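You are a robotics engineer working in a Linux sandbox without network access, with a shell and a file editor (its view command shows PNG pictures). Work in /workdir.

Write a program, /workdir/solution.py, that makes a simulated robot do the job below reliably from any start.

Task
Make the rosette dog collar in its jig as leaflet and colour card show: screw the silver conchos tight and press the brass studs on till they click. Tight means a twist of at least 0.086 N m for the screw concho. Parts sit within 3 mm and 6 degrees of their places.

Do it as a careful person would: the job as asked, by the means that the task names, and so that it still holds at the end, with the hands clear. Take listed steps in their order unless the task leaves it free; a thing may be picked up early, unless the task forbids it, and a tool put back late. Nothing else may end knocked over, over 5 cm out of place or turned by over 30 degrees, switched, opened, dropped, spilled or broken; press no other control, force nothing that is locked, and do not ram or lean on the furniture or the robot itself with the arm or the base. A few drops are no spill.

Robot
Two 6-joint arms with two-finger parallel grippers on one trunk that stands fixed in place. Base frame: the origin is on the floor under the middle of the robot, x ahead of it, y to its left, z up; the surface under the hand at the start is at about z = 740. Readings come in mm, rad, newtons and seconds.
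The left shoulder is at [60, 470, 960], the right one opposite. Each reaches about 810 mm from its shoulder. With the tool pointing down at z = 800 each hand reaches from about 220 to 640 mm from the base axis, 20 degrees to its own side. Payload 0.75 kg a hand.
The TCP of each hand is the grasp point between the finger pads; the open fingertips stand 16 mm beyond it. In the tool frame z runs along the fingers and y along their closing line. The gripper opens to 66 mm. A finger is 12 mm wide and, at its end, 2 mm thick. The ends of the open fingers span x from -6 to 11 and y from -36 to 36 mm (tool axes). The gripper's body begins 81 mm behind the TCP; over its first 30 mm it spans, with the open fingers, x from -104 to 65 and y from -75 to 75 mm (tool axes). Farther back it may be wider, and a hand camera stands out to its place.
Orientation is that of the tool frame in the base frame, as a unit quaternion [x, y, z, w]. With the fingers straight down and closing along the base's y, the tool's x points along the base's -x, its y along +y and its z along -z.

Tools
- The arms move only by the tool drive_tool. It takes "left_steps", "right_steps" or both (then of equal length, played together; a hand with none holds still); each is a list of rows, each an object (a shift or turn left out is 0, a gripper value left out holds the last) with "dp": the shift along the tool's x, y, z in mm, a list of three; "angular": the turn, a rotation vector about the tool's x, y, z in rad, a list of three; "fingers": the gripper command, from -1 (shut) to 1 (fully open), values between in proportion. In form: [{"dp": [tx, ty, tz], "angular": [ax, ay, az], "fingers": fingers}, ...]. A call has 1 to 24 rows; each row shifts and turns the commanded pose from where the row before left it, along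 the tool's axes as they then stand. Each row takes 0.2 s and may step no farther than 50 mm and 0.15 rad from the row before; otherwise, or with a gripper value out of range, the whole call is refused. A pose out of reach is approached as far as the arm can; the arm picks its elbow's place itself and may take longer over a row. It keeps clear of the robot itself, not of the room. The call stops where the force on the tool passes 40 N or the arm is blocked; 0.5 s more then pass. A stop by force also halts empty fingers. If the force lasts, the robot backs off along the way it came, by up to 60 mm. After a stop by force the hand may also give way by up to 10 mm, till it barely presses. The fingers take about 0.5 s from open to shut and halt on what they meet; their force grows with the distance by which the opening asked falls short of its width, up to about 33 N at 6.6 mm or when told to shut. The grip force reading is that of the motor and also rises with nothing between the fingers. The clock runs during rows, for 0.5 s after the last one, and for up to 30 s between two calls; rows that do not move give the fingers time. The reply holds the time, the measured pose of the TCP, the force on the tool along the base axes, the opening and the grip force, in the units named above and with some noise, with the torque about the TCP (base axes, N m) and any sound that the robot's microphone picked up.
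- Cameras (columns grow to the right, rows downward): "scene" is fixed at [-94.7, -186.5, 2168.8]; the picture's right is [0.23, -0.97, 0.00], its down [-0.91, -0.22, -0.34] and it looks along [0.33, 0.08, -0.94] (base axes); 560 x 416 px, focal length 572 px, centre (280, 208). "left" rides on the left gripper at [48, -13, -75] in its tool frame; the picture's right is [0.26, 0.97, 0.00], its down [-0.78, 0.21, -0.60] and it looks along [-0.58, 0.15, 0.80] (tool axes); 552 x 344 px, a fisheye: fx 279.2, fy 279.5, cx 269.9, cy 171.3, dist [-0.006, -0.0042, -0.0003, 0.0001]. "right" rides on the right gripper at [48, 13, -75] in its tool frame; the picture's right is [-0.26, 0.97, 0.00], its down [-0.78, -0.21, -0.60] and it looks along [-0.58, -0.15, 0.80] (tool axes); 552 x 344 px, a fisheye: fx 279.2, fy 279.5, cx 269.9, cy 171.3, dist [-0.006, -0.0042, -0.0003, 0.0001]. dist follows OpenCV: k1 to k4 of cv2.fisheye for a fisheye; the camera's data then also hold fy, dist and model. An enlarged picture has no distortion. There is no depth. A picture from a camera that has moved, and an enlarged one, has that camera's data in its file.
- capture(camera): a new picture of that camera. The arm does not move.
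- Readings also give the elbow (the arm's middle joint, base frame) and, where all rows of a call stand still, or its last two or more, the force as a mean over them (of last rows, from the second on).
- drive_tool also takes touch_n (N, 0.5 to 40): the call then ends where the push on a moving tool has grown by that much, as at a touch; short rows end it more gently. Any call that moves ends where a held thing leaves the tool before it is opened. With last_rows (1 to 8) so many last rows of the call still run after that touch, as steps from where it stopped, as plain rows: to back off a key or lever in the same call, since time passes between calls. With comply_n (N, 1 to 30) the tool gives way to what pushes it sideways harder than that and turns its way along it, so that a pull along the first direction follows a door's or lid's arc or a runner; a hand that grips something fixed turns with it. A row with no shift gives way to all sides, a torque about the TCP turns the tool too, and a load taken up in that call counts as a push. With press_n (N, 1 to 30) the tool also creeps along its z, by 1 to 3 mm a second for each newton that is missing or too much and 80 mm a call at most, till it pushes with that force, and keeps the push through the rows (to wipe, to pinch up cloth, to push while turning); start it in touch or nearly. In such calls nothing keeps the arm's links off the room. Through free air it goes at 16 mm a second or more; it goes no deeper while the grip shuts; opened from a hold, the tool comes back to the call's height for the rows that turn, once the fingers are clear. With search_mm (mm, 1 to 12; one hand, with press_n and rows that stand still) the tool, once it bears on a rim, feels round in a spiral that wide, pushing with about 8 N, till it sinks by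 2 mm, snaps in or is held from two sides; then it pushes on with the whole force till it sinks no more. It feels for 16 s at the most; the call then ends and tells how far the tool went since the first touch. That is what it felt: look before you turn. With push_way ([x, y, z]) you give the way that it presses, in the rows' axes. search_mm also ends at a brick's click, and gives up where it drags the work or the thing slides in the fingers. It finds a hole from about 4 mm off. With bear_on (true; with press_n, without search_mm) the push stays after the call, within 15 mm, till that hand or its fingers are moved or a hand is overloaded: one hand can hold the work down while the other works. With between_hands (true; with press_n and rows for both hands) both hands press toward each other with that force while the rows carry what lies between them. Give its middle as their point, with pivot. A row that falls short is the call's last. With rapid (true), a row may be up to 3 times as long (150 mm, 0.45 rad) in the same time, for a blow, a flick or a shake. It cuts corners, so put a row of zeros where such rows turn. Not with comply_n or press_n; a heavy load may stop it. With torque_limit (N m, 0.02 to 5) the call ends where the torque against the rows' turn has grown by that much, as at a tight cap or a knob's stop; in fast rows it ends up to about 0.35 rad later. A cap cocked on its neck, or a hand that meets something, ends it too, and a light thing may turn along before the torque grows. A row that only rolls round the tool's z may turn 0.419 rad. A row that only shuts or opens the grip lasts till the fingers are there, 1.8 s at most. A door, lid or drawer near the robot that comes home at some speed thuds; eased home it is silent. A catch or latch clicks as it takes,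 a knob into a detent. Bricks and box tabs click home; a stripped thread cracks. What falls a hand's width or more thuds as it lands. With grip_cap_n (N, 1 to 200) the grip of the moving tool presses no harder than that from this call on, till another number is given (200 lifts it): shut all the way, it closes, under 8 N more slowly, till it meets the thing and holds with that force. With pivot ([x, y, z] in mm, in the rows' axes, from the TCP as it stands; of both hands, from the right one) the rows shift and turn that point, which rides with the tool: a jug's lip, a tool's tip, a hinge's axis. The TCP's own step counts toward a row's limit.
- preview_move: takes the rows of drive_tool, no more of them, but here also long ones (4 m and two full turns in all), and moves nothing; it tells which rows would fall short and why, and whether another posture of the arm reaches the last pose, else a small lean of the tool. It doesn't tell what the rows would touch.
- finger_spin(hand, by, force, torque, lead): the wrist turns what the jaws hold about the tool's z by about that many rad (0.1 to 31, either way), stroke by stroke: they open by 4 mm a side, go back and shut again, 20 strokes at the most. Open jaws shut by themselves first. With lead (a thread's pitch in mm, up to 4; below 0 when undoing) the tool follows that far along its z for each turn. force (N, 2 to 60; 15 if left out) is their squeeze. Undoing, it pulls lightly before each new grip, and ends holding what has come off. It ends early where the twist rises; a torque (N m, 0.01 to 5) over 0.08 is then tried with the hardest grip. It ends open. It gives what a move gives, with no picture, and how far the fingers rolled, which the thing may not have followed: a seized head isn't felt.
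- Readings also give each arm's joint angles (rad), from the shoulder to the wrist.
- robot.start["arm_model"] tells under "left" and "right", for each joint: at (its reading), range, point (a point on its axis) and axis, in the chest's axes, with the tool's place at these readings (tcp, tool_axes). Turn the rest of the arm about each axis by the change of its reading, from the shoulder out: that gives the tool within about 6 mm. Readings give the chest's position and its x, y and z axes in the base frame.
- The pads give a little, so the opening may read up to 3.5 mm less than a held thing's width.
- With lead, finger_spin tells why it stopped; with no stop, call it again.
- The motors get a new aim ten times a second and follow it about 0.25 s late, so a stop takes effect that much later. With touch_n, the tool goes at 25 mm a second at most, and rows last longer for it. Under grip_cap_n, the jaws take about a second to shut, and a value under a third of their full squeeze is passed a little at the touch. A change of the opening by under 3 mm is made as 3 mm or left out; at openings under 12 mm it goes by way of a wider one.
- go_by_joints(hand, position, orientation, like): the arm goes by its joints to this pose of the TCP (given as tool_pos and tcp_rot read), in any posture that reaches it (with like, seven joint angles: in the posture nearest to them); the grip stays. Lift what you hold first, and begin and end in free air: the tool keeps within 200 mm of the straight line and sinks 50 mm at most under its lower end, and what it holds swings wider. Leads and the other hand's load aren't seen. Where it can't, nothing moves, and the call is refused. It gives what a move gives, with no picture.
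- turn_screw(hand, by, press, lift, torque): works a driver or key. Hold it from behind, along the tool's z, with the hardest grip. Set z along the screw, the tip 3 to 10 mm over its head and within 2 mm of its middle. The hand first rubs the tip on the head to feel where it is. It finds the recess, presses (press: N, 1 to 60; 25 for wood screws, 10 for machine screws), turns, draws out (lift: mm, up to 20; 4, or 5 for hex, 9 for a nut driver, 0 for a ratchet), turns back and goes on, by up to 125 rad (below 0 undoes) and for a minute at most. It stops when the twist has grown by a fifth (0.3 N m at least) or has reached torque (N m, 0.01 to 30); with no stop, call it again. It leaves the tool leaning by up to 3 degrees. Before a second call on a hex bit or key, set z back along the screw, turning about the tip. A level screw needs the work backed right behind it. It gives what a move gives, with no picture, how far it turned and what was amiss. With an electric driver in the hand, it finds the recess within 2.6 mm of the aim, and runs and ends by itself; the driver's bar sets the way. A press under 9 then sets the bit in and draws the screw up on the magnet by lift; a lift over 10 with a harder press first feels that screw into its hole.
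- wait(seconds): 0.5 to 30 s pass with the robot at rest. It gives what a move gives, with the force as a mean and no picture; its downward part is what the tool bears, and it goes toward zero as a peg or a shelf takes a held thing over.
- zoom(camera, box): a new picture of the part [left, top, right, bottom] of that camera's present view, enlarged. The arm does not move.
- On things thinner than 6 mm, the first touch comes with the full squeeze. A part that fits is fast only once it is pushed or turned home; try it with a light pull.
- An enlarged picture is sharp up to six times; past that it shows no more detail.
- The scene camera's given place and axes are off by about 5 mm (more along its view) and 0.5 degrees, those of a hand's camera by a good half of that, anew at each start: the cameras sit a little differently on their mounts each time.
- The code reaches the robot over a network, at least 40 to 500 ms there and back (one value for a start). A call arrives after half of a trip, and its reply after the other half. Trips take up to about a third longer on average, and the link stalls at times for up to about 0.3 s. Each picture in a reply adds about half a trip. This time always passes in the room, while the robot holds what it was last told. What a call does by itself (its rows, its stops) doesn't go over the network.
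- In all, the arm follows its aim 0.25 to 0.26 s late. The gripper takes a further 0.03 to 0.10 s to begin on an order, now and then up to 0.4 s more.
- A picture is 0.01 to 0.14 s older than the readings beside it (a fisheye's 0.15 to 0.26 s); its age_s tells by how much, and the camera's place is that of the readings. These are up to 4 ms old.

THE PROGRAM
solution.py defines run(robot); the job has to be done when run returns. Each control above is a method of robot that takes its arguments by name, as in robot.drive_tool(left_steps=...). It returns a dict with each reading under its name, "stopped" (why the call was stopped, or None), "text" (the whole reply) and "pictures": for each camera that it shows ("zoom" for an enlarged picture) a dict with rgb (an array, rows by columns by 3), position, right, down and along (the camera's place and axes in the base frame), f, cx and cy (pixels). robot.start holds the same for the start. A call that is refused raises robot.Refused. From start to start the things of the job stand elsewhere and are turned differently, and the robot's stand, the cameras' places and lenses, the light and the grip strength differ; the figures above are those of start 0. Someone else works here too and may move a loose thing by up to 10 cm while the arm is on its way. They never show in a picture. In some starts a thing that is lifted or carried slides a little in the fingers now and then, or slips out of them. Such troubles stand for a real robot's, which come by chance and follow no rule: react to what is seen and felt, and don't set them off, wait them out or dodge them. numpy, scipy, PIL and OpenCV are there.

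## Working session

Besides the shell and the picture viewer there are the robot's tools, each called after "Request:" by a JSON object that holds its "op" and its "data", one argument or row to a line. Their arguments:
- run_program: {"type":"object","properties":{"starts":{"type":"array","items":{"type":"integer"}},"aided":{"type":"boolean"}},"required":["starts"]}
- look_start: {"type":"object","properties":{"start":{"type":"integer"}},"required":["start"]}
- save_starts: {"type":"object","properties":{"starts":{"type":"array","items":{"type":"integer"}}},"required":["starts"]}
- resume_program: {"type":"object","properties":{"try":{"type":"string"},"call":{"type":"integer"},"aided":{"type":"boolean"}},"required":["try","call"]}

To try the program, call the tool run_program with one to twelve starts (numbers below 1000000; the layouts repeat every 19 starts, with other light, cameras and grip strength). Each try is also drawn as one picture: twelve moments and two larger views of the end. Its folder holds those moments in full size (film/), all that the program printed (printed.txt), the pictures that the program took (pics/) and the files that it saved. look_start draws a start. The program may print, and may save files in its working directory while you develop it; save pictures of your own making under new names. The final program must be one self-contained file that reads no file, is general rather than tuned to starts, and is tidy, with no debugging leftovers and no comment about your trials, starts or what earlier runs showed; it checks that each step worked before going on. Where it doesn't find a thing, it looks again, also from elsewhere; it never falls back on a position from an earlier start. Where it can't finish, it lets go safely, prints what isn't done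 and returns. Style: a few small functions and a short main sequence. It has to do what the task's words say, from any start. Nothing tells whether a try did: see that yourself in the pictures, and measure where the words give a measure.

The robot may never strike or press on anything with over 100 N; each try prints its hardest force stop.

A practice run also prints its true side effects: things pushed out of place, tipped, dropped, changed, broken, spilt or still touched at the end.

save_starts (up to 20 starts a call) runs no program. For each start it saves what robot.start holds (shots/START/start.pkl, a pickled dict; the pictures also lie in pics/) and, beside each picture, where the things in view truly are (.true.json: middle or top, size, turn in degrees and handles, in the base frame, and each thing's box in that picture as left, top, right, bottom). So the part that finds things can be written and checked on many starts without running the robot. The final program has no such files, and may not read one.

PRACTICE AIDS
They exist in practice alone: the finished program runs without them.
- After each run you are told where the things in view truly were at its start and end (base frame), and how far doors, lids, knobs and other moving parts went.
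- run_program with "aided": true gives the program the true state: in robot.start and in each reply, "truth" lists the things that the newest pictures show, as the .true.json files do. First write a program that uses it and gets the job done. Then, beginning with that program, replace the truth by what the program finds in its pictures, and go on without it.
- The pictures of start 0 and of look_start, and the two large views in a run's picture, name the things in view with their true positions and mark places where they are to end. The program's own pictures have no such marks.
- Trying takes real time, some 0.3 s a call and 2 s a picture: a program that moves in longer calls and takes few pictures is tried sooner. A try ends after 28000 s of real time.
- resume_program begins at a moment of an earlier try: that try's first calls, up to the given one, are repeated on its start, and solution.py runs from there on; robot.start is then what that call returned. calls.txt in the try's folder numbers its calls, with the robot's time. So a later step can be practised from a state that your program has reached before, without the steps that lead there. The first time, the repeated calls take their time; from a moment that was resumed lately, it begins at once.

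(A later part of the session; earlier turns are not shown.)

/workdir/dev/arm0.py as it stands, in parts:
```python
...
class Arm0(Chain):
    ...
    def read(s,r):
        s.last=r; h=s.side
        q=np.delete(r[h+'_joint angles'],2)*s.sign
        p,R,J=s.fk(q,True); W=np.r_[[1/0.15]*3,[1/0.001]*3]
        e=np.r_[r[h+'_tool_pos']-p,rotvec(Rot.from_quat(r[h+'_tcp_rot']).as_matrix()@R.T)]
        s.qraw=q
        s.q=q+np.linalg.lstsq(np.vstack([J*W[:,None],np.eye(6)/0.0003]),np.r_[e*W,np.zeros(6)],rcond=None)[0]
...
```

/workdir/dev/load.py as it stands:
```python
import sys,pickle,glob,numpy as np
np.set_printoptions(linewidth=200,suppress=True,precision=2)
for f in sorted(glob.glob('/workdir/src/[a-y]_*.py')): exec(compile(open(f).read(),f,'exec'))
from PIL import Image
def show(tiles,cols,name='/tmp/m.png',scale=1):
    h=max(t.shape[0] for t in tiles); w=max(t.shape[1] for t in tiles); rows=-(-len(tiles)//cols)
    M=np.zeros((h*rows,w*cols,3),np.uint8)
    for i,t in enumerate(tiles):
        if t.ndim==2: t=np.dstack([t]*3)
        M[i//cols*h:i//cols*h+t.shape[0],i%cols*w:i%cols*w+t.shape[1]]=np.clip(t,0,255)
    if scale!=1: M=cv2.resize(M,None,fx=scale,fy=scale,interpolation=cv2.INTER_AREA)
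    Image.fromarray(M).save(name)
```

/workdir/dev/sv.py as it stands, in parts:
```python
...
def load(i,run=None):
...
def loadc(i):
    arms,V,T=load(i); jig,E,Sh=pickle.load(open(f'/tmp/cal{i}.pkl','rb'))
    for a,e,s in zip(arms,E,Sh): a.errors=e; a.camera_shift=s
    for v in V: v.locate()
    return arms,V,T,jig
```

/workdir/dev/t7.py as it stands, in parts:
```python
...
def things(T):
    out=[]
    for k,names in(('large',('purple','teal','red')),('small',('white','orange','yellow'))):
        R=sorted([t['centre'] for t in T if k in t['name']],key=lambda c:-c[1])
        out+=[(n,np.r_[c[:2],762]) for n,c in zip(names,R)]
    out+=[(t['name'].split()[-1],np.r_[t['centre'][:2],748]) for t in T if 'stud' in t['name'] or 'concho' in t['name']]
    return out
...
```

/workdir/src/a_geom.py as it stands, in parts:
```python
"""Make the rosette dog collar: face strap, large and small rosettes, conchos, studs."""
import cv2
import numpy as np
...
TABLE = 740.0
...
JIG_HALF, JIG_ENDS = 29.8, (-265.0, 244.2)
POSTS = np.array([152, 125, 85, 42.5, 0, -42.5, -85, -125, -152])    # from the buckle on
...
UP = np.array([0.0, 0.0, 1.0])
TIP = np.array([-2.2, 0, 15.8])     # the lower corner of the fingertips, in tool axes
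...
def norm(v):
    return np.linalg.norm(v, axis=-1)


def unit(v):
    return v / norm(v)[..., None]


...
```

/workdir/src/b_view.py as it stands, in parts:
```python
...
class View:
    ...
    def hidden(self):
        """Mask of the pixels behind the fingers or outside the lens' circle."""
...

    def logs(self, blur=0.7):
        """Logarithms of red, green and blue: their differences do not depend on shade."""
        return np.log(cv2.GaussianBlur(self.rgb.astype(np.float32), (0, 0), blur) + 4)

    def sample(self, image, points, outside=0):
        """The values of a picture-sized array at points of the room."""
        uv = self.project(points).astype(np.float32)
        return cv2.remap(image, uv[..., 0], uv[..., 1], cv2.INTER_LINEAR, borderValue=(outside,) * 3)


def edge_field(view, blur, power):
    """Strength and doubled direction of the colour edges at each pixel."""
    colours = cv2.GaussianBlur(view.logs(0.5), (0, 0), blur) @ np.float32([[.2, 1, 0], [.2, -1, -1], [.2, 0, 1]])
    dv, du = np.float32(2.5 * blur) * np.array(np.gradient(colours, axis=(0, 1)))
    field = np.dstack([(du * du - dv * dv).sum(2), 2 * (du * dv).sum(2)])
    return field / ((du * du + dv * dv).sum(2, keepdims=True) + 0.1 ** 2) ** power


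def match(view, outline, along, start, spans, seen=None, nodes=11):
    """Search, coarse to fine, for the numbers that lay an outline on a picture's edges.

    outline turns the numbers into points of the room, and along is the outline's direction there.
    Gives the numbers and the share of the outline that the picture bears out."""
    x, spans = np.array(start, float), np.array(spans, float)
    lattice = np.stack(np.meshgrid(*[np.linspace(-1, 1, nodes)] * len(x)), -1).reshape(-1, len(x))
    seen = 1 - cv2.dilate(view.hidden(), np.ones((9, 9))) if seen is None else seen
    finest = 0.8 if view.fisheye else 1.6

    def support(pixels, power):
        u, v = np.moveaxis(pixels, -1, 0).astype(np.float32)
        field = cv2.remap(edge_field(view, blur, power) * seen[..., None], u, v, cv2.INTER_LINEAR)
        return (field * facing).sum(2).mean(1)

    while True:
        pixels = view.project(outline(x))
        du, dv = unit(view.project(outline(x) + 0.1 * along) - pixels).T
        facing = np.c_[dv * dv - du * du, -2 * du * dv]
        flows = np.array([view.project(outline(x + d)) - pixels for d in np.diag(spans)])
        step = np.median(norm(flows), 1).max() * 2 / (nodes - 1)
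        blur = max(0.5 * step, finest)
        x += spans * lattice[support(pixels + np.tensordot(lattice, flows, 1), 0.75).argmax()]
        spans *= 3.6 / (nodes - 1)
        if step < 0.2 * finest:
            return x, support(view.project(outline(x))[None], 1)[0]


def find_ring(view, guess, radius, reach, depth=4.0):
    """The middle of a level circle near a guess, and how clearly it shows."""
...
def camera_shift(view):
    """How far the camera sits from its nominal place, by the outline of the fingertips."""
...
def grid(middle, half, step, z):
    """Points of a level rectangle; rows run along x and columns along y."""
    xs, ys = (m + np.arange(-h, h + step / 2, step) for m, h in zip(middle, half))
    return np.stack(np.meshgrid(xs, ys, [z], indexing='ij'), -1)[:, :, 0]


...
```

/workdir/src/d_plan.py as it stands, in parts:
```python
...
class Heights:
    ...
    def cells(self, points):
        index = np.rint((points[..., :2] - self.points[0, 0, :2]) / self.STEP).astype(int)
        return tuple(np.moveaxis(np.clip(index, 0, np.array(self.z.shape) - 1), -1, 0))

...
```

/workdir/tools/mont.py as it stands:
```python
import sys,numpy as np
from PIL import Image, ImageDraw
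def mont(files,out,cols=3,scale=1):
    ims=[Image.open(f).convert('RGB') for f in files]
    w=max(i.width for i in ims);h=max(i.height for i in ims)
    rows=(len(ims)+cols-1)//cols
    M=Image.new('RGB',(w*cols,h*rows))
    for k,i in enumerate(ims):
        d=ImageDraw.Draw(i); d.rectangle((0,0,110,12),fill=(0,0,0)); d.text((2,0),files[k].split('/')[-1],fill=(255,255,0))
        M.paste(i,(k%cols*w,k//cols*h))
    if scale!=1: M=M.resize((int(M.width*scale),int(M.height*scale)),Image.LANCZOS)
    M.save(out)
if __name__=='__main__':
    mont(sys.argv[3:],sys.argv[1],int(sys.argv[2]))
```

```bash
cd /workdir && python3 - <<'E'
exec(open('/workdir/dev/sv.py').read())
import json
seen={}
for i in range(19):
    arms,V,T,jig=loadc(i)
    for f in glob.glob(f'shots/{i}/pics/*.true.json'): T+=json.load(open(f))['things']
    for t in T:
        if not any(k in t['name'] for k in('stud','leather','concho','face','slug','door')): seen.setdefault(t['name'],{})[i]=(np.round(np.array(t['centre'])-[*jig,0]).tolist(),t['size'],t['yaw'])
for n,d in seen.items():
    print(n)
    for i,v in d.items(): print('  ',i,v)
def mosaic(V,step=2):
    G=grid((480,0),(330,640),step,TABLE); best=np.full(G.shape[:2],9.); M=np.zeros(G.shape,np.uint8)
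    for v in V:
        seen=1-cv2.dilate(v.hidden(),np.ones((9,9))).astype(np.float32)
        ob=norm((G-v.eye)[...,:2])/(v.eye[2]-TABLE); ob[v.sample(seen,G)<.99]=10
        k=ob<best; M[k]=v.sample(v.rgb,G)[k]; best[k]=ob[k]
    return M[::-1,::-1]
tiles=[mosaic(loadc(i)[1]) for i in (1,8,12,13,15,17)]
show(tiles,2,scale=1.25)
E
```

```text
strap rest
   0 ([-104.0, -54.0, 747.0], [222.0, 40.0, 14.0], -83.0)
   1 ([-90.0, 10.0, 747.0], [222.0, 40.0, 14.0], -88.0)
   4 ([-86.0, -11.0, 747.0], [222.0, 40.0, 14.0], -96.0)
   5 ([-74.0, 6.0, 747.0], [222.0, 40.0, 14.0], -87.0)
   7 ([-119.0, -18.0, 747.0], [222.0, 40.0, 14.0], -86.0)
   11 ([-82.0, -18.0, 747.0], [222.0, 40.0, 14.0], -95.0)
   12 ([-102.0, 13.0, 747.0], [222.0, 40.0, 14.0], -102.0)
   13 ([-94.0, 36.0, 747.0], [222.0, 40.0, 14.0], -85.0)
   17 ([-72.0, 9.0, 747.0], [222.0, 40.0, 14.0], -88.0)
collar strap
   0 ([4.0, -7.0, 763.0], [483.0, 38.0, 22.0], -90.0)
   2 ([-2.0, -12.0, 763.0], [483.0, 38.0, 22.0], -90.0)
   4 ([-1.0, -6.0, 763.0], [483.0, 38.0, 22.0], -90.0)
   5 ([6.0, -8.0, 763.0], [483.0, 38.0, 22.0], -90.0)
   7 ([4.0, -9.0, 763.0], [483.0, 38.0, 22.0], -90.0)
   11 ([-2.0, -9.0, 763.0], [483.0, 38.0, 22.0], -90.0)
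   12 ([-3.0, -3.0, 763.0], [483.0, 38.0, 22.0], -90.0)
   13 ([-1.0, -10.0, 763.0], [483.0, 38.0, 22.0], -90.0)
   17 ([5.0, -9.0, 763.0], [483.0, 38.0, 22.0], -90.0)
leaflet
   0 ([154.0, 5.0, 873.0], [420.0, 193.0, 265.0], -88.0)
   12 ([158.0, 52.0, 873.0], [420.0, 193.0, 265.0], -92.0)
   13 ([147.0, 65.0, 873.0], [420.0, 193.0, 265.0], -88.0)
colour card
   0 ([186.0, -381.0, 808.0], [200.0, 100.0, 135.0], -77.0)
   2 ([142.0, -335.0, 808.0], [200.0, 100.0, 135.0], -116.0)
   3 ([154.0, -353.0, 808.0], [200.0, 100.0, 135.0], -90.0)
   4 ([81.0, -430.0, 808.0], [200.0, 100.0, 135.0], -94.0)
   7 ([199.0, -360.0, 808.0], [200.0, 100.0, 135.0], -92.0)
   12 ([157.0, -349.0, 808.0], [200.0, 100.0, 135.0], -76.0)
   13 ([171.0, -296.0, 808.0], [200.0, 100.0, 135.0], -72.0)
rosette board
   2 ([-130.0, 282.0, 752.0], [170.0, 116.0, 24.0], -92.0)
   3 ([-113.0, 285.0, 752.0], [170.0, 116.0, 24.0], -114.0)
   4 ([-127.0, 336.0, 752.0], [170.0, 116.0, 24.0], -80.0)
   5 ([-109.0, 294.0, 752.0], [170.0, 116.0, 24.0], -92.0)
   7 ([-138.0, 307.0, 752.0], [170.0, 116.0, 24.0], -85.0)
   12 ([-116.0, 283.0, 752.0], [170.0, 116.0, 24.0], -89.0)
   13 ([-136.0, 337.0, 752.0], [170.0, 116.0, 24.0], -82.0)
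```

View /tmp/m.png

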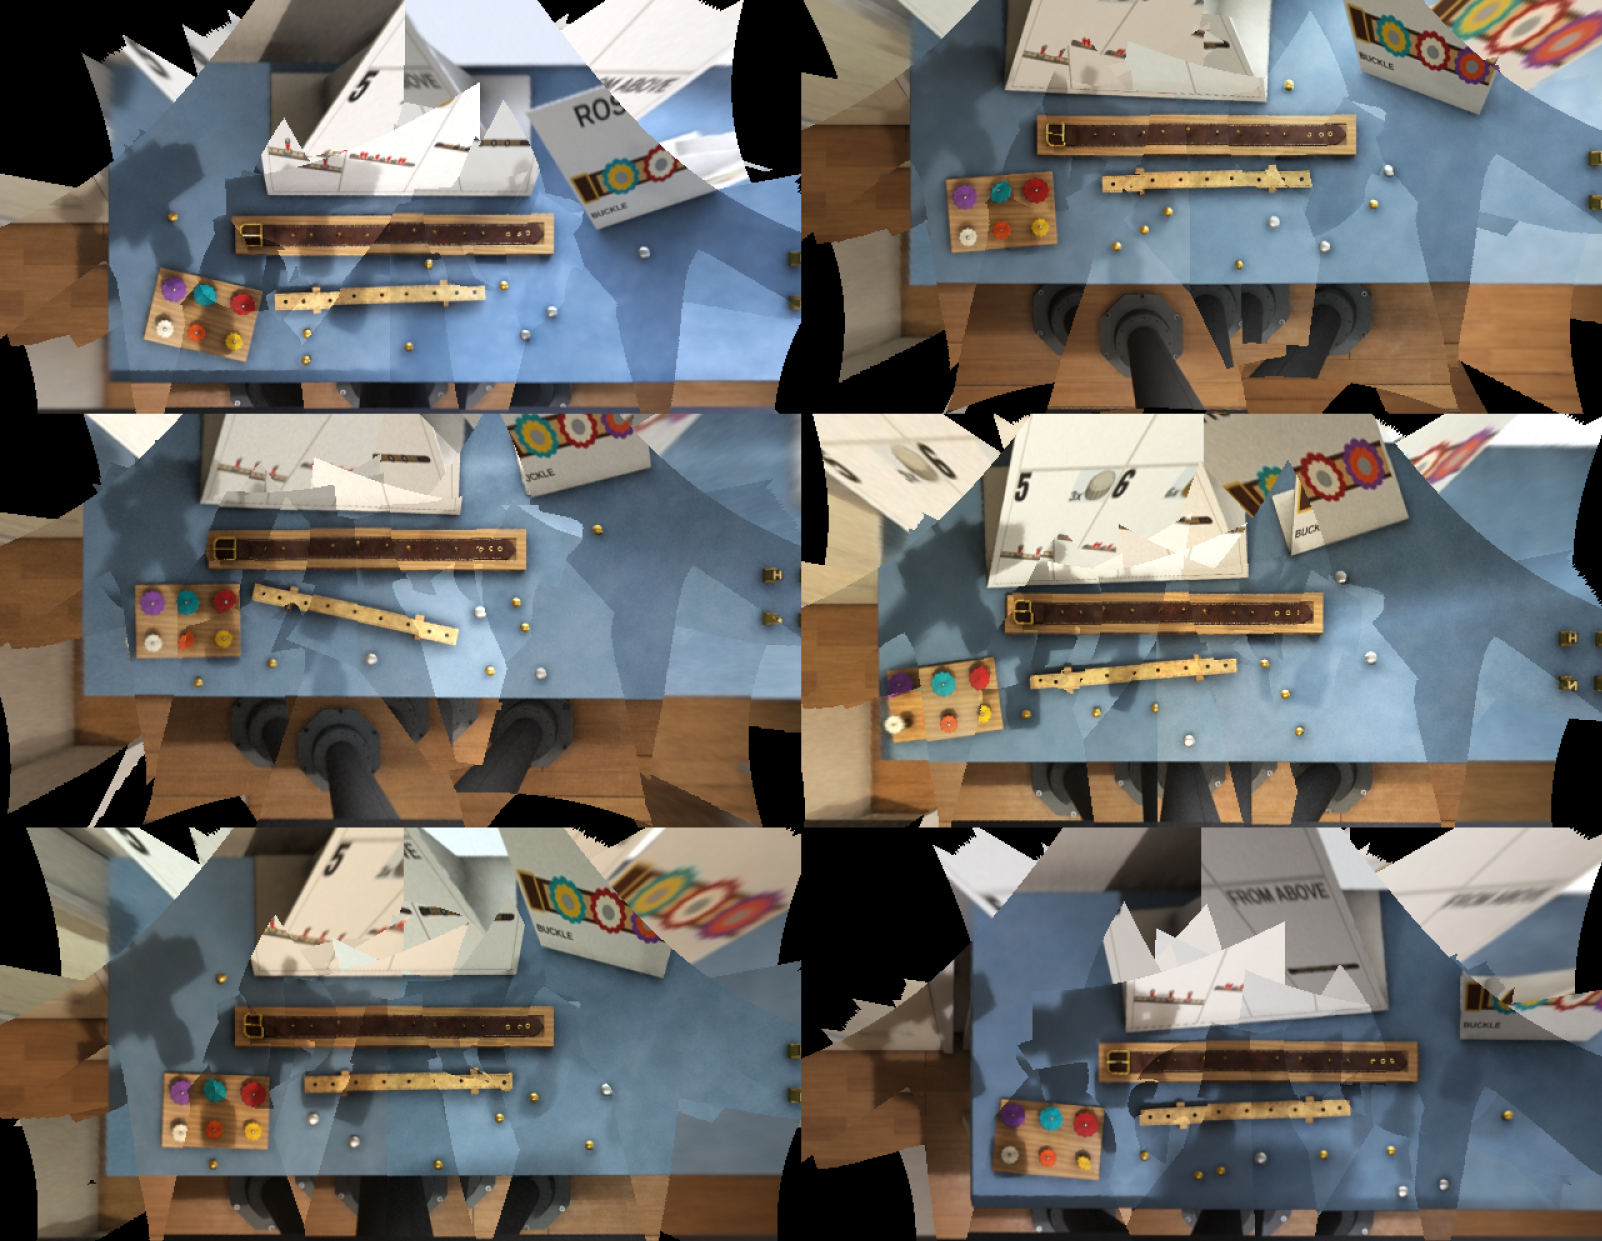

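```bash
cd /workdir
cat > src/e_survey.py <<'E'

# ---------------------------------------------------------------- finding things
Kind = namedtuple('Kind', 'radius rim height tint')     # rim: height of the visible edge; tint: against the table
KINDS = {'teal': Kind(18.3, 3.6, 4, (-1.18, -0.10)), 'yellow': Kind(13.0, 3.6, 4, (0.41, -1.28)),
         'red': Kind(18.3, 3.6, 4, (1.59, -0.20)), 'white': Kind(13.0, 3.6, 4, (0.25, -0.27)),
         'purple': Kind(18.3, 3.6, 4, (0.76, 0.53)), 'orange': Kind(13.0, 3.6, 4, (1.01, -0.74)),
         'concho': Kind(9.15, 7.0, 11, (0.21, -0.18)), 'stud': Kind(7.0, 8.0, 12, (0.40, -0.94))}
TINTS = np.float32([[1, 0], [-1, -1], [0, 1]])      # log red and log blue against log green


def table_tint(views, jig):
    """The table's colour as one camera sees it."""
    points = grid((jig[0] - 120, 0), (85, 450), 5, TABLE)
    tints = np.vstack([(v.sample(v.logs(), points) @ TINTS)[v.sees(points)] for v in views])
    warmth = tints[:, 0] - tints[:, 1]
    return np.median(tints[warmth < np.percentile(warmth, 60)], 0)


def disc(radius):
    span = np.arange(-int(radius) - 1, int(radius) + 2)
    return np.clip(radius + 0.5 - np.hypot(span, span[:, None]), 0, 1).astype(np.float32)


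def band_mean(image, inner, outer):
    """The mean of an image between two circles about each of its cells."""
    kernel = disc(outer)
    if inner:
        kernel -= np.pad(disc(inner), int(outer) - int(inner))
    return cv2.filter2D(image, -1, kernel / kernel.sum())


def peaks(score, least, size):
    return np.nonzero((score > least) & (score == cv2.dilate(score, np.ones((size, size)))))


def spot_parts(view, name, floor):
    """Round patches of a part's colour and size in a wide view, as (score, place of its foot)."""
    kind, step = KINDS[name], 1.5
    points = grid(view.eye[:2], [view.eye[2] - floor] * 2, step, floor + kind.rim)
    tints = view.sample(view.logs(), points) @ TINTS - view.arm.table_tint
    way = unit(np.array(kind.tint))
    depth, stray = tints @ way / norm(kind.tint), tints @ (way[::-1] * [1, -1])
    like = np.clip(4 * depth - 1.8, 0, 1) * np.exp(-(stray / (0.1 + 0.15 * norm(kind.tint))) ** 2)
    like = np.float32(like * np.clip((2.2 - depth) * 3, 0, 1))
    seen = np.float32(view.sees(points))
    r = kind.radius / step
    score = band_mean(like, 0, r * 0.85) - 1.5 * band_mean(np.maximum(like, 1 - seen), r * 1.15 + 2, r * 1.15 + 5)
    spots = []
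    for i, j in zip(*peaks(score * seen, 0.3, 11)):
        middle, clarity = find_ring(view, points[i, j], kind.radius, 3, 0.1)
        spots.append((score[i, j] * clarity, middle - kind.rim * UP))
    return spots


def gather(spots, apart):
    """Merge the spots of several views into (score, place), best first."""
    merged = []
    for score, place in sorted(spots, key=lambda spot: -spot[0]):
        near = [m for m in merged if norm((m[1] - place)[:2]) < apart]
        if near:
            near[0][1] = near[0][1] + (place - near[0][1]) * score / (near[0][0] + score)
            near[0][0] += score
        elif score > 0:
            merged.append([score, place])
    return sorted(merged, key=lambda spot: -spot[0])
E
sed -i 's/^import cv2$/from collections import namedtuple\n\nimport cv2/' src/a_geom.py
python3 - <<'E'
s=open('/workdir/src/b_view.py').read()
s=s.replace('''    def logs(self, blur=0.7):''','''    def sees(self, points, slant=1.2):
        """Which points lie in the open, and not too far to the side for their depth."""
        free = 1 - cv2.dilate(self.hidden(), np.ones((7, 7)))
        rays = points - self.eye
        return (self.sample(free, points) > 0) & (norm(rays[..., :2]) < -slant * rays[..., 2])

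    def logs(self, blur=0.7):''')
open('/workdir/src/b_view.py','w').write(s)
E
cat > dev/t8.py <<'E'
exec(open('/workdir/dev/t7.py').read().split("if __name__")[0])
import time
for i in range(int(sys.argv[1]),19,2):
    t=time.time(); arms,V,T,jig=loadc(i); TT=things(T); o=[]
    for a in arms: a.table_tint=table_tint([v for v in V if v.arm is a],jig)
    for name,k in KINDS.items():
        G=gather([s for v in V for s in spot_parts(v,name,TABLE if k.height>4 else 758)],14)
        tr=[p for n,p in TT if n==name]; good=[]; bad=[]
        for s,p in G:
            (good if tr and min(norm((p-q)[:2]) for q in tr)<14 else bad).append((s,p))
        o.append(f"{name[:2]} {len(good)}/{len(tr)} {min([g[0] for g in good]+[9]):.1f}"+(f" !{bad[0][0]:.1f}@{(bad[0][1][:2]-jig).round()}" if bad and bad[0][0]>0.15 else ''))
    print(i,'; '.join(o),round(time.time()-t),flush=True)
E
cat > tools/par.sh <<'E'
(OMP_NUM_THREADS=1 OPENBLAS_NUM_THREADS=1 python3 $1 0 > /tmp/a0.txt 2>&1 & OMP_NUM_THREADS=1 OPENBLAS_NUM_THREADS=1 python3 $1 1 > /tmp/a1.txt 2>&1; wait); cat /tmp/a0.txt /tmp/a1.txt | sort -n -s -k1,1
E
sh tools/par.sh dev/t8.py
```

```text
0 te 1/1 2.6; ye 1/1 3.0 !1.2@[ -47. -370.]; re 1/1 2.7; wh 1/1 0.3 !1.5@[-169. -223.]; pu 1/1 3.3; or 1/1 0.6; co 3/3 1.9 !0.3@[-182.  249.]; st 6/6 0.9 !2.0@[   3. -192.] 21
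1 te 1/1 1.7; ye 1/1 3.5 !2.3@[ 25. 333.]; re 1/1 3.0; wh 0/1 9.0 !3.1@[-153. -229.]; pu 1/1 2.0; or 1/1 0.7; co 3/3 2.7 !0.9@[  91. -375.]; st 6/6 1.9 !0.5@[-96. 171.] 27
2 te 1/1 2.6; ye 1/1 3.4 !2.8@[  12. -285.]; re 1/1 4.1; wh 0/1 9.0 !1.5@[-173.  -53.]; pu 1/1 2.1; or 1/1 0.7 !0.2@[ 135. -374.]; co 3/3 0.8 !0.7@[ 138. -374.]; st 6/6 2.6 !2.1@[   3. -228.] 28
3 te 1/1 2.1; ye 1/1 2.8 !1.2@[  9. 271.]; re 1/1 3.0; wh 1/1 0.7 !0.8@[-114. -307.]; pu 1/1 1.7; or 1/1 1.0 !0.2@[ -1. 211.]; co 3/3 0.9 !0.8@[ 171. -301.]; st 6/6 1.2 !0.7@[  26. -104.] 30
4 te 1/1 1.4; ye 1/1 0.8 !0.8@[ -38. -636.]; re 1/1 1.3; wh 0/1 9.0 !3.3@[-173.  -35.]; pu 1/1 0.9; or 1/1 0.7 !0.3@[  79. -506.]; co 3/3 1.6 !0.8@[  88. -504.]; st 6/6 0.7 !3.3@[   2. -220.] 24
5 te 1/1 2.6; ye 1/1 3.4 !0.5@[ -34. -629.]; re 1/1 3.0; wh 1/1 0.9 !1.3@[-108. -245.]; pu 1/1 2.8; or 1/1 1.0; co 3/3 1.7 !0.5@[-167.  217.]; st 6/6 0.8 !1.6@[   3. -191.] 23
6 te 1/1 1.1; ye 1/1 3.7 !1.4@[-138.  -27.]; re 1/1 3.2; wh 1/1 0.6 !1.0@[ -73. -308.]; pu 1/1 2.2; or 1/1 0.9; co 3/3 1.0 !0.4@[-145.  358.]; st 6/6 1.8 !0.8@[   4. -201.] 21
7 te 1/1 1.7; ye 1/1 3.3 !2.5@[ 18. 307.]; re 1/1 3.0; wh 1/1 0.2 !1.0@[ -99. -213.]; pu 1/1 1.0; or 1/1 1.0; co 3/3 0.8 !0.3@[-180.  360.]; st 6/6 2.2 !1.2@[   3. -190.] 24
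8 te 1/1 2.6; ye 1/1 3.2 !0.4@[ -34. -633.]; re 1/1 4.2; wh 2/1 0.1 !2.2@[-171. -224.]; pu 1/1 2.7; or 1/1 0.6; co 3/3 2.4 !0.9@[ 110. -451.]; st 6/6 1.5 !0.4@[-62. 226.] 27
9 te 1/1 2.6; ye 1/1 3.3 !0.5@[-100. -685.]; re 1/1 4.2; wh 0/1 9.0 !1.5@[-127. -245.]; pu 1/1 2.0; or 1/1 0.7; co 3/3 4.0 !0.8@[ 200. -325.]; st 6/6 2.4 !1.4@[   3. -228.] 24
10 te 1/1 2.6; ye 1/1 1.6 !0.5@[ -31. -624.]; re 1/1 2.4; wh 1/1 0.2 !0.9@[ -89. -211.]; pu 1/1 3.2; or 1/1 0.6; co 3/3 2.4 !0.5@[-177. -186.]; st 6/6 0.6 !0.4@[  6. -31.] 18
11 te 1/1 1.2; ye 1/1 2.9 !0.4@[-101. -639.]; re 1/1 2.7; wh 0/1 9.0 !1.5@[ -69. -413.]; pu 1/1 1.0; or 1/1 0.6; co 3/3 0.9 !0.9@[ 126. -352.]; st 6/6 1.9 !0.6@[ -94. -180.] 21
12 te 1/1 2.8; ye 1/1 3.8 !0.9@[ -41. -638.]; re 1/1 3.9; wh 1/1 0.1 !1.5@[-168.   -6.]; pu 1/1 2.1; or 1/1 1.0; co 3/3 1.5 !0.7@[ 177. -289.]; st 6/6 1.2 !0.5@[ -38. -648.] 23
13 te 1/1 1.0; ye 1/1 1.6 !0.9@[ -40. -638.]; re 1/1 1.2; wh 0/1 9.0 !2.0@[ -73. -342.]; pu 1/1 0.3; or 1/1 0.7 !0.2@[ -3. 181.]; co 3/3 2.1 !0.6@[ 232. -335.]; st 6/6 1.8 !1.6@[   2. -218.] 25
14 te 1/1 1.6; ye 1/1 3.4 !0.4@[ -36. -636.]; re 1/1 3.1; wh 0/1 9.0 !1.3@[-128. -278.]; pu 1/1 0.8; or 1/1 1.1; co 3/3 1.1 !0.3@[-199.  225.]; st 6/6 2.5 !2.4@[   3. -222.] 18
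15 te 1/1 1.7; ye 1/1 3.5 !0.4@[ -36. -635.]; re 1/1 3.3; wh 0/1 9.0 !1.4@[-175.   51.]; pu 1/1 1.1; or 1/1 0.7; co 3/3 1.5 !0.5@[ 197. -293.]; st 6/6 1.6 !2.0@[   3. -192.] 18
16 te 1/1 1.2; ye 1/1 1.4 !0.4@[-101. -640.]; re 1/1 1.8; wh 0/1 9.0 !1.5@[ -33. -346.]; pu 1/1 2.4; or 1/1 0.7; co 3/3 2.6 !0.8@[ 208. -319.]; st 6/6 1.8 !0.7@[ -88. -156.] 28
17 te 1/1 1.3; ye 1/1 3.9; re 1/1 2.0; wh 1/1 0.8 !1.0@[-147.   -6.]; pu 1/1 2.0; or 1/1 1.1; co 3/3 0.8 !0.5@[-176.  252.]; st 6/6 1.9 !3.4@[   3. -226.] 18
18 te 1/1 1.7; ye 1/1 2.9 !0.4@[ -99. -681.]; re 1/1 2.8; wh 0/1 9.0 !3.0@[-143. -267.]; pu 1/1 0.8; or 1/1 1.0; co 3/3 2.6 !1.0@[ 133. -311.]; st 6/6 2.3 !0.5@[-78. 153.] 29
```

```bash
cd /workdir && python3 - <<'E'
s=open('src/b_view.py').read()
a=s.index("def edge_field"); b=s.index("def match(")
s=s[:a]+'''def edge_field(logs, blur, power):
    """Strength and doubled direction of the colour edges at each pixel."""
    colours = cv2.GaussianBlur(logs, (0, 0), blur) @ np.float32([[.2, 1, 0], [.2, -1, -1], [.2, 0, 1]])
    du, dv = (cv2.Sobel(colours, -1, *order, scale=2.5 * blur / 8) for order in ((1, 0), (0, 1)))
    uu, vv, uv = (product @ np.ones(3, np.float32) for product in (du * du, dv * dv, du * dv))
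    return np.dstack([uu - vv, 2 * uv]) / ((uu + vv + 0.1 ** 2) ** power)[..., None]


'''+s[b:]
s=s.replace("edge_field(view, blur, power) * seen","edge_field(view.logs(0.5), blur, power) * seen")
open('src/b_view.py','w').write(s)
s=open('src/e_survey.py').read()
a=s.index("def disc(")
s=s[:a]+'''def likeness(tints, tint):
    """How well tints agree with a part's: its hue counts, less so its depth."""
    way, size = unit(np.array(tint)), norm(tint)
    depth, stray = tints @ way / size, tints @ (way[::-1] * [1, -1])
    return np.clip(np.minimum(4 * depth - 1.8, 6 - 3 * depth), 0, 1) * np.exp(-(stray / (0.1 + 0.15 * size)) ** 2)


def find_parts(views, name, floor, middle, half):
    """Round things of a part's size and colour in a rectangle, as (score, place of the foot), best first."""
    kind, step = KINDS[name], 1.25
    points = grid(middle, half, step, floor + kind.rim)
    span = step * np.arange(-17, 18)
    spokes = span + 1j * span[:, None]
    ring = np.exp(-((abs(spokes) - kind.radius) / 0.8) ** 2)
    ring = ring / ring.sum() * np.exp(2j * np.angle(spokes))
    face = np.float32(abs(abs(spokes) - 0.6 * kind.radius) < 0.25 * kind.radius)
    total, weights = 0, 0.1
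    for view in views:
        logs = view.sample(view.logs(0.5), points)
        field = edge_field(logs, 0.8, 1)
        roundness = cv2.filter2D(field[..., 0], -1, ring.real) + cv2.filter2D(field[..., 1], -1, ring.imag)
        colour = cv2.filter2D(likeness(logs @ TINTS - view.arm.table_tint, kind.tint), -1, face / face.sum())
        seen = cv2.erode(np.uint8(view.sees(points)), np.ones((int(2 * kind.radius / step),) * 2))
        weight = seen * ((view.eye[2] - floor) / norm(points - view.eye)) ** 6
        total = total + weight * cv2.dilate(roundness.clip(0) ** 2 * colour, np.ones((5, 5)))
        weights = weights + weight
    score = cv2.GaussianBlur(total / weights, (0, 0), 1.5)
    rows, columns = np.nonzero((score > 0.05) & (score == cv2.dilate(score, np.ones((17, 17)))))
    return sorted(zip(score[rows, columns], points[rows, columns] - kind.rim * UP), key=lambda spot: -spot[0])
'''
open('src/e_survey.py','w').write(s)
s=open('dev/t8.py').read()
s=s.replace("G=gather([s for v in V for s in spot_parts(v,name,TABLE if k.height>4 else 758)],14)","G=find_parts(V,name,TABLE if k.height>4 else 758,(jig[0]-30,0),(220,580))").replace(":.1f}",":.2f}").replace(">0.15",">0.08")
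open('dev/t8.py','w').write(s)
E
sh tools/par.sh dev/t8.py
```

```text
0 te 1/1 0.81; ye 1/1 0.71 !0.09@[-10. 214.]; re 1/1 0.74; wh 1/1 0.47 !0.10@[ 112. -309.]; pu 1/1 0.76; or 1/1 0.58 !0.11@[ -1. 213.]; co 3/3 0.58 !0.11@[-139.  374.]; st 6/6 0.71 !0.16@[   2. -226.] 14
1 te 1/1 0.79; ye 1/1 0.71 !0.25@[  81. -374.]; re 1/1 0.73; wh 1/1 0.45 !0.27@[  82. -379.]; pu 1/1 0.73; or 1/1 0.61 !0.09@[  -5. -234.]; co 3/3 0.49 !0.72@[  91. -375.]; st 6/6 0.49 !0.13@[ 110. -405.] 14
2 te 1/1 0.80; ye 1/1 0.69 !0.09@[-10. 213.]; re 1/1 0.72; wh 1/1 0.47 !0.16@[ 129. -378.]; pu 1/1 0.70; or 1/1 0.59 !0.19@[ 125. -379.]; co 3/3 0.51 !0.41@[ 139. -374.]; st 6/6 0.58 !0.20@[   2. -228.] 13
3 te 1/1 0.78; ye 1/1 0.57 !0.16@[ 158. -301.]; re 1/1 0.69; wh 1/1 0.58 !0.28@[ 160. -303.]; pu 1/1 0.74; or 1/1 0.47; co 3/3 0.35 !0.50@[ 171. -301.]; st 6/6 0.51 !0.12@[ 160. -335.] 13
4 te 1/1 0.76; ye 1/1 0.63 !0.24@[  88. -383.]; re 1/1 0.72; wh 0/1 9.00 !0.24@[  84. -446.]; pu 1/1 0.54; or 1/1 0.53 !0.23@[  80. -499.]; co 3/3 0.49 !0.66@[  89. -504.]; st 6/6 0.09 !0.16@[   2. -209.] 13
5 te 1/1 0.79; ye 1/1 0.68; re 1/1 0.72; wh 1/1 0.53 !0.08@[-152.  371.]; pu 1/1 0.74; or 1/1 0.51 !0.10@[ -1. 213.]; co 3/3 0.60 !0.11@[-145.  349.]; st 6/6 0.54 !0.15@[   2. -191.] 14
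6 te 1/1 0.77; ye 1/1 0.72 !0.09@[-10. 213.]; re 1/1 0.74; wh 1/1 0.59 !0.09@[  51. -328.]; pu 1/1 0.76; or 1/1 0.58 !0.10@[ 110. -328.]; co 3/3 0.53 !0.12@[-138.  360.]; st 6/6 0.63 !0.11@[-152.  244.] 13
7 te 1/1 0.77; ye 1/1 0.69 !0.09@[-10. 214.]; re 1/1 0.72; wh 1/1 0.53 !0.11@[-240.  289.]; pu 1/1 0.70; or 1/1 0.61 !0.13@[ -2. 212.]; co 3/3 0.59 !0.14@[-180.  360.]; st 6/6 0.54 !0.11@[   2. -190.] 13
8 te 1/1 0.80; ye 1/1 0.70 !0.17@[ 140. -337.]; re 1/1 0.73; wh 1/1 0.58 !0.20@[ 125. -396.]; pu 1/1 0.73; or 1/1 0.48 !0.22@[  98. -450.]; co 3/3 0.52 !0.72@[ 110. -451.]; st 6/6 0.35 !0.12@[ 130. -422.] 13
9 te 1/1 0.82; ye 1/1 0.68 !0.11@[-10. 213.]; re 1/1 0.75; wh 1/1 0.51 !0.10@[ 111. -302.]; pu 1/1 0.72; or 1/1 0.56 !0.09@[ -1. 212.]; co 3/3 0.61 !0.13@[-152.  353.]; st 6/6 0.46 !0.13@[   4. -227.] 13
10 te 1/1 0.78; ye 1/1 0.71 !0.09@[-10. 213.]; re 1/1 0.69; wh 1/1 0.51; pu 1/1 0.71; or 1/1 0.60 !0.10@[ -9. 213.]; co 3/3 0.52 !0.19@[-116. -365.]; st 6/6 0.45 !0.16@[-174.  275.] 14
11 te 1/1 0.70; ye 1/1 0.71 !0.20@[ 120. -359.]; re 1/1 0.71; wh 1/1 0.47 !0.25@[ 115. -354.]; pu 1/1 0.68; or 1/1 0.53 !0.11@[ -9. 214.]; co 3/3 0.44 !0.63@[ 126. -352.]; st 6/6 0.36 !0.15@[ 142. -382.] 13
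12 te 1/1 0.80; ye 1/1 0.73 !0.18@[ -40. -643.]; re 1/1 0.73; wh 1/1 0.54 !0.21@[ 165. -298.]; pu 1/1 0.74; or 1/1 0.57 !0.09@[ -1. 212.]; co 3/3 0.44 !0.30@[ 178. -289.]; st 6/6 0.41 !0.11@[-144.  215.] 14
13 te 1/1 0.72; ye 1/1 0.60 !0.20@[-109. -633.]; re 1/1 0.68; wh 0/1 9.00; pu 1/1 0.06; or 1/1 0.52 !0.09@[ -2. 212.]; co 3/3 0.36 !0.13@[-124. -207.]; st 6/6 0.42 !0.09@[   2. -190.] 14
14 te 1/1 0.76; ye 1/1 0.69; re 1/1 0.72; wh 1/1 0.36; pu 1/1 0.67; or 1/1 0.62 !0.08@[ -9. 214.]; co 3/3 0.56 !0.12@[-176.  357.]; st 6/6 0.70 !0.16@[   2. -190.] 14
15 te 1/1 0.80; ye 1/1 0.71 !0.10@[-10. 212.]; re 1/1 0.74; wh 1/1 0.45 !0.15@[ 168. -355.]; pu 1/1 0.71; or 1/1 0.59 !0.10@[ -4. 212.]; co 3/3 0.49 !0.13@[ 179. -356.]; st 6/6 0.61 !0.15@[   2. -190.] 13
16 te 1/1 0.74; ye 1/1 0.68 !0.10@[-10. 214.]; re 1/1 0.72; wh 1/1 0.47 !0.10@[ 117. -300.]; pu 1/1 0.73; or 1/1 0.52 !0.08@[ -9. 214.]; co 3/3 0.44 !0.14@[-131. -232.]; st 6/6 0.40 !0.09@[-152.  278.] 13
17 te 1/1 0.77; ye 1/1 0.68 !0.08@[-10. 214.]; re 1/1 0.71; wh 1/1 0.61 !0.08@[ 29. 508.]; pu 1/1 0.74; or 1/1 0.65 !0.10@[  89. -355.]; co 3/3 0.47 !0.14@[ 80. 484.]; st 6/6 0.58 !0.29@[   2. -227.] 14
18 te 1/1 0.77; ye 1/1 0.67 !0.15@[ 126. -320.]; re 1/1 0.70; wh 1/1 0.43 !0.21@[ 124. -318.]; pu 1/1 0.69; or 1/1 0.57 !0.12@[ -2. 213.]; co 3/3 0.31 !0.44@[ 132. -312.]; st 6/6 0.34 !0.13@[-184.  222.] 13
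```

```bash
cd /workdir && cat >> src/e_survey.py <<'E'


def find_holes(view, z):
    """Places of the dark dots with a light, warm rim in a level plane."""
    points = grid(view.eye[:2], [1.2 * (view.eye[2] - z)] * 2, 1.0, z)
    logs = view.sample(view.logs(0.5), points)
    light = cv2.GaussianBlur(logs[..., 1], (0, 0), 1.0)
    spokes = [(int(round(6.5 * np.cos(a))), int(round(6.5 * np.sin(a)))) for a in np.arange(12) * np.pi / 6]
    depth = cv2.GaussianBlur(np.min([np.roll(light, s, (0, 1)) for s in spokes], 0) - light, (0, 0), 1.0)
    rim = cv2.blur(logs @ TINTS - np.float32(view.arm.table_tint), (13, 13))
    dots = (depth > 0.3) & (depth == cv2.dilate(depth, np.ones((9, 9)))) & view.sees(points)
    return points[dots & (rim[..., 1] < -0.3) & (rim[..., 0] < 0.75)]


def find_strap(views, z):
    """The strap by its row of holes, as (holes seen, middle, direction toward the buckle's side)."""
    best = (0, None, None)
    for view in views:
        holes = find_holes(view, z)
        for a, b in itertools.permutations(holes, 2):
            if b[1] < a[1] or not 75 < norm(b - a) < 95:
                continue
            way = unit(b - a)
            for post in POSTS:
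                misses = norm(a + np.outer(POSTS - post, way)[:, None] - holes).min(1)
                score = np.clip(1.5 - misses / 5, 0, 1).sum()
                if score > best[0]:
                    best = (score, a - post * way, way)
    return best


def bare_table(views, points):
    """Where the table's own colour shows."""
    votes = weights = 0
    for view in views:
        tints = view.sample(view.logs(), points) @ TINTS - view.arm.table_tint
        weight = view.sees(points, 1.5) * ((view.eye[2] - TABLE) / norm(points - view.eye)) ** 4
        votes = votes + weight * ((tints[..., 0] - tints[..., 1] < 0.17) & (norm(tints) < 0.35))
        weights = weights + weight
    return votes > 0.4 * weights + 0.02


def card_heights(bare, points, jig):
    """Heights of the leaflet and the colour card, which lean back from their feet."""
    x, y = np.moveaxis(points[..., :2] - jig, -1, 0)
    beyond = (x > JIG_HALF + 8) | ((x > -30) & ((y < JIG_ENDS[0] - 12) | (y > JIG_ENDS[1] + 120)))
    covered = cv2.morphologyEx(np.uint8(beyond & ~bare), cv2.MORPH_OPEN, np.ones((17, 17)))
    covered = cv2.dilate(np.maximum.accumulate(covered, 0), np.ones((3, 3))) > 0
    foot = ndimage.minimum_filter1d(np.where(covered, x, 1e3).min(0), 41)
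    return TABLE + covered * np.clip(10 + 1.7 * (x - foot), 0, 270)
E
sed -i 's/^from collections import namedtuple/import itertools\nfrom collections import namedtuple/' src/a_geom.py
cat > dev/t9.py <<'E'
exec(open('/workdir/dev/t7.py').read().split("if __name__")[0])
import time
for i in range(int(sys.argv[1]),19,2):
    t=time.time(); arms,V,T,jig=loadc(i)
    for a in arms: a.table_tint=table_tint([v for v in V if v.arm is a],jig)
    n,m,w=find_strap(V,758); tr=[t for t in T if 'face' in t['name']][0]
    print(i,round(n,1),m-tr['centre'],round(np.degrees(np.arctan2(-w[1],-w[0]))-tr['yaw'],1),[len(find_holes(v,758)) for v in V],round(time.time()-t,1))
    P=grid((480,0),(300,620),2,TABLE); b=bare_table(V,P); z=card_heights(b,P,jig)
    im=np.dstack([(z>TABLE)*(80+(z-TABLE)*0.6),b*120,b*120.])
    for n,p in things(T): cv2.circle(im,(int((p[1]+620)/2),int((p[0]-180)/2)),2,(255,255,0),-1)
    cv2.imwrite(f'/tmp/h{i}.png',cv2.resize(im[::-1,::-1,::-1].astype(np.uint8),None,fx=.66,fy=.66,interpolation=cv2.INTER_AREA))
E
sh tools/par.sh dev/t9.py; python3 tools/mont.py /tmp/m.png 4 $(for i in $(seq 0 18); do echo /tmp/h$i.png; done)
```

```text
0 9.0 [-4.25 -1.11  2.  ] -0.6 [8, 4, 1, 7, 2, 11, 4, 0, 5, 1, 4, 6, 3, 5, 3, 4] 2.2
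1 7.0 [-5.3   1.59  2.  ] 0.1 [5, 7, 3, 6, 4, 7, 8, 0, 4, 4, 2, 5, 1, 8, 4, 0] 1.9
2 9.0 [2.16 2.39 2.  ] -0.2 [10, 8, 4, 9, 7, 10, 9, 0, 11, 4, 0, 6, 1, 10, 7, 1] 2.0
3 9.0 [-8.34  2.18  2.  ] -0.3 [14, 10, 6, 5, 5, 11, 8, 1, 6, 2, 2, 5, 2, 6, 6, 1] 1.9
4 9.0 [ 0.55 -1.02  2.  ] 0.4 [6, 6, 2, 6, 2, 7, 9, 0, 10, 4, 3, 6, 2, 7, 5, 0] 2.1
5 8.0 [-5.98 -0.07  2.  ] 0.4 [11, 6, 3, 7, 5, 9, 10, 1, 8, 4, 1, 6, 2, 7, 6, 0] 2.1
6 9.0 [-2.2   0.67  2.  ] 0.0 [5, 9, 2, 8, 4, 6, 4, 1, 12, 3, 2, 6, 1, 10, 8, 3] 2.1
7 7.0 [-3.89  3.26  2.  ] 0.2 [10, 8, 6, 4, 5, 12, 6, 1, 5, 3, 2, 5, 2, 7, 6, 1] 2.1
8 9.0 [ 2.39 -0.28  2.  ] 0.4 [12, 7, 3, 8, 6, 13, 12, 1, 9, 5, 3, 6, 3, 9, 7, 2] 1.9
9 9.0 [-10.04   0.37   2.  ] 0.0 [9, 6, 4, 6, 5, 6, 6, 0, 10, 5, 1, 5, 1, 7, 6, 2] 2.2
10 9.0 [-1.69  1.38  2.  ] -0.4 [12, 7, 6, 6, 6, 8, 7, 0, 9, 4, 1, 5, 1, 6, 6, 0] 1.9
11 8.0 [2.49 0.93 2.  ] -0.6 [7, 7, 1, 6, 4, 14, 10, 0, 12, 7, 5, 5, 4, 9, 6, 1] 2.2
12 8.3 [ 4.29 -1.79  2.  ] -0.1 [10, 2, 1, 8, 3, 6, 7, 1, 8, 4, 2, 4, 1, 7, 1, 1] 1.9
13 8.0 [0.34 1.79 2.  ] -0.1 [7, 7, 5, 9, 6, 9, 11, 4, 7, 4, 0, 6, 0, 9, 4, 2] 2.3
14 9.0 [-0.37  2.02  2.  ] 0.3 [11, 5, 2, 7, 3, 12, 9, 0, 4, 5, 4, 8, 3, 5, 6, 0] 1.9
15 7.0 [1.36 0.96 2.  ] 0.3 [7, 3, 1, 6, 2, 10, 7, 0, 4, 4, 3, 6, 2, 8, 7, 0] 1.9
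16 8.0 [-1.16  1.5   2.  ] 0.5 [10, 7, 2, 6, 5, 7, 8, 0, 10, 4, 1, 6, 2, 10, 6, 1] 2.0
17 7.0 [-6.    2.57  2.  ] 0.7 [4, 9, 2, 6, 4, 8, 7, 1, 7, 6, 1, 5, 2, 6, 8, 1] 1.9
18 9.0 [-8.72 -2.93  2.  ] 0.0 [10, 11, 6, 7, 6, 7, 9, 1, 9, 4, 2, 5, 2, 10, 6, 1] 1.8
```

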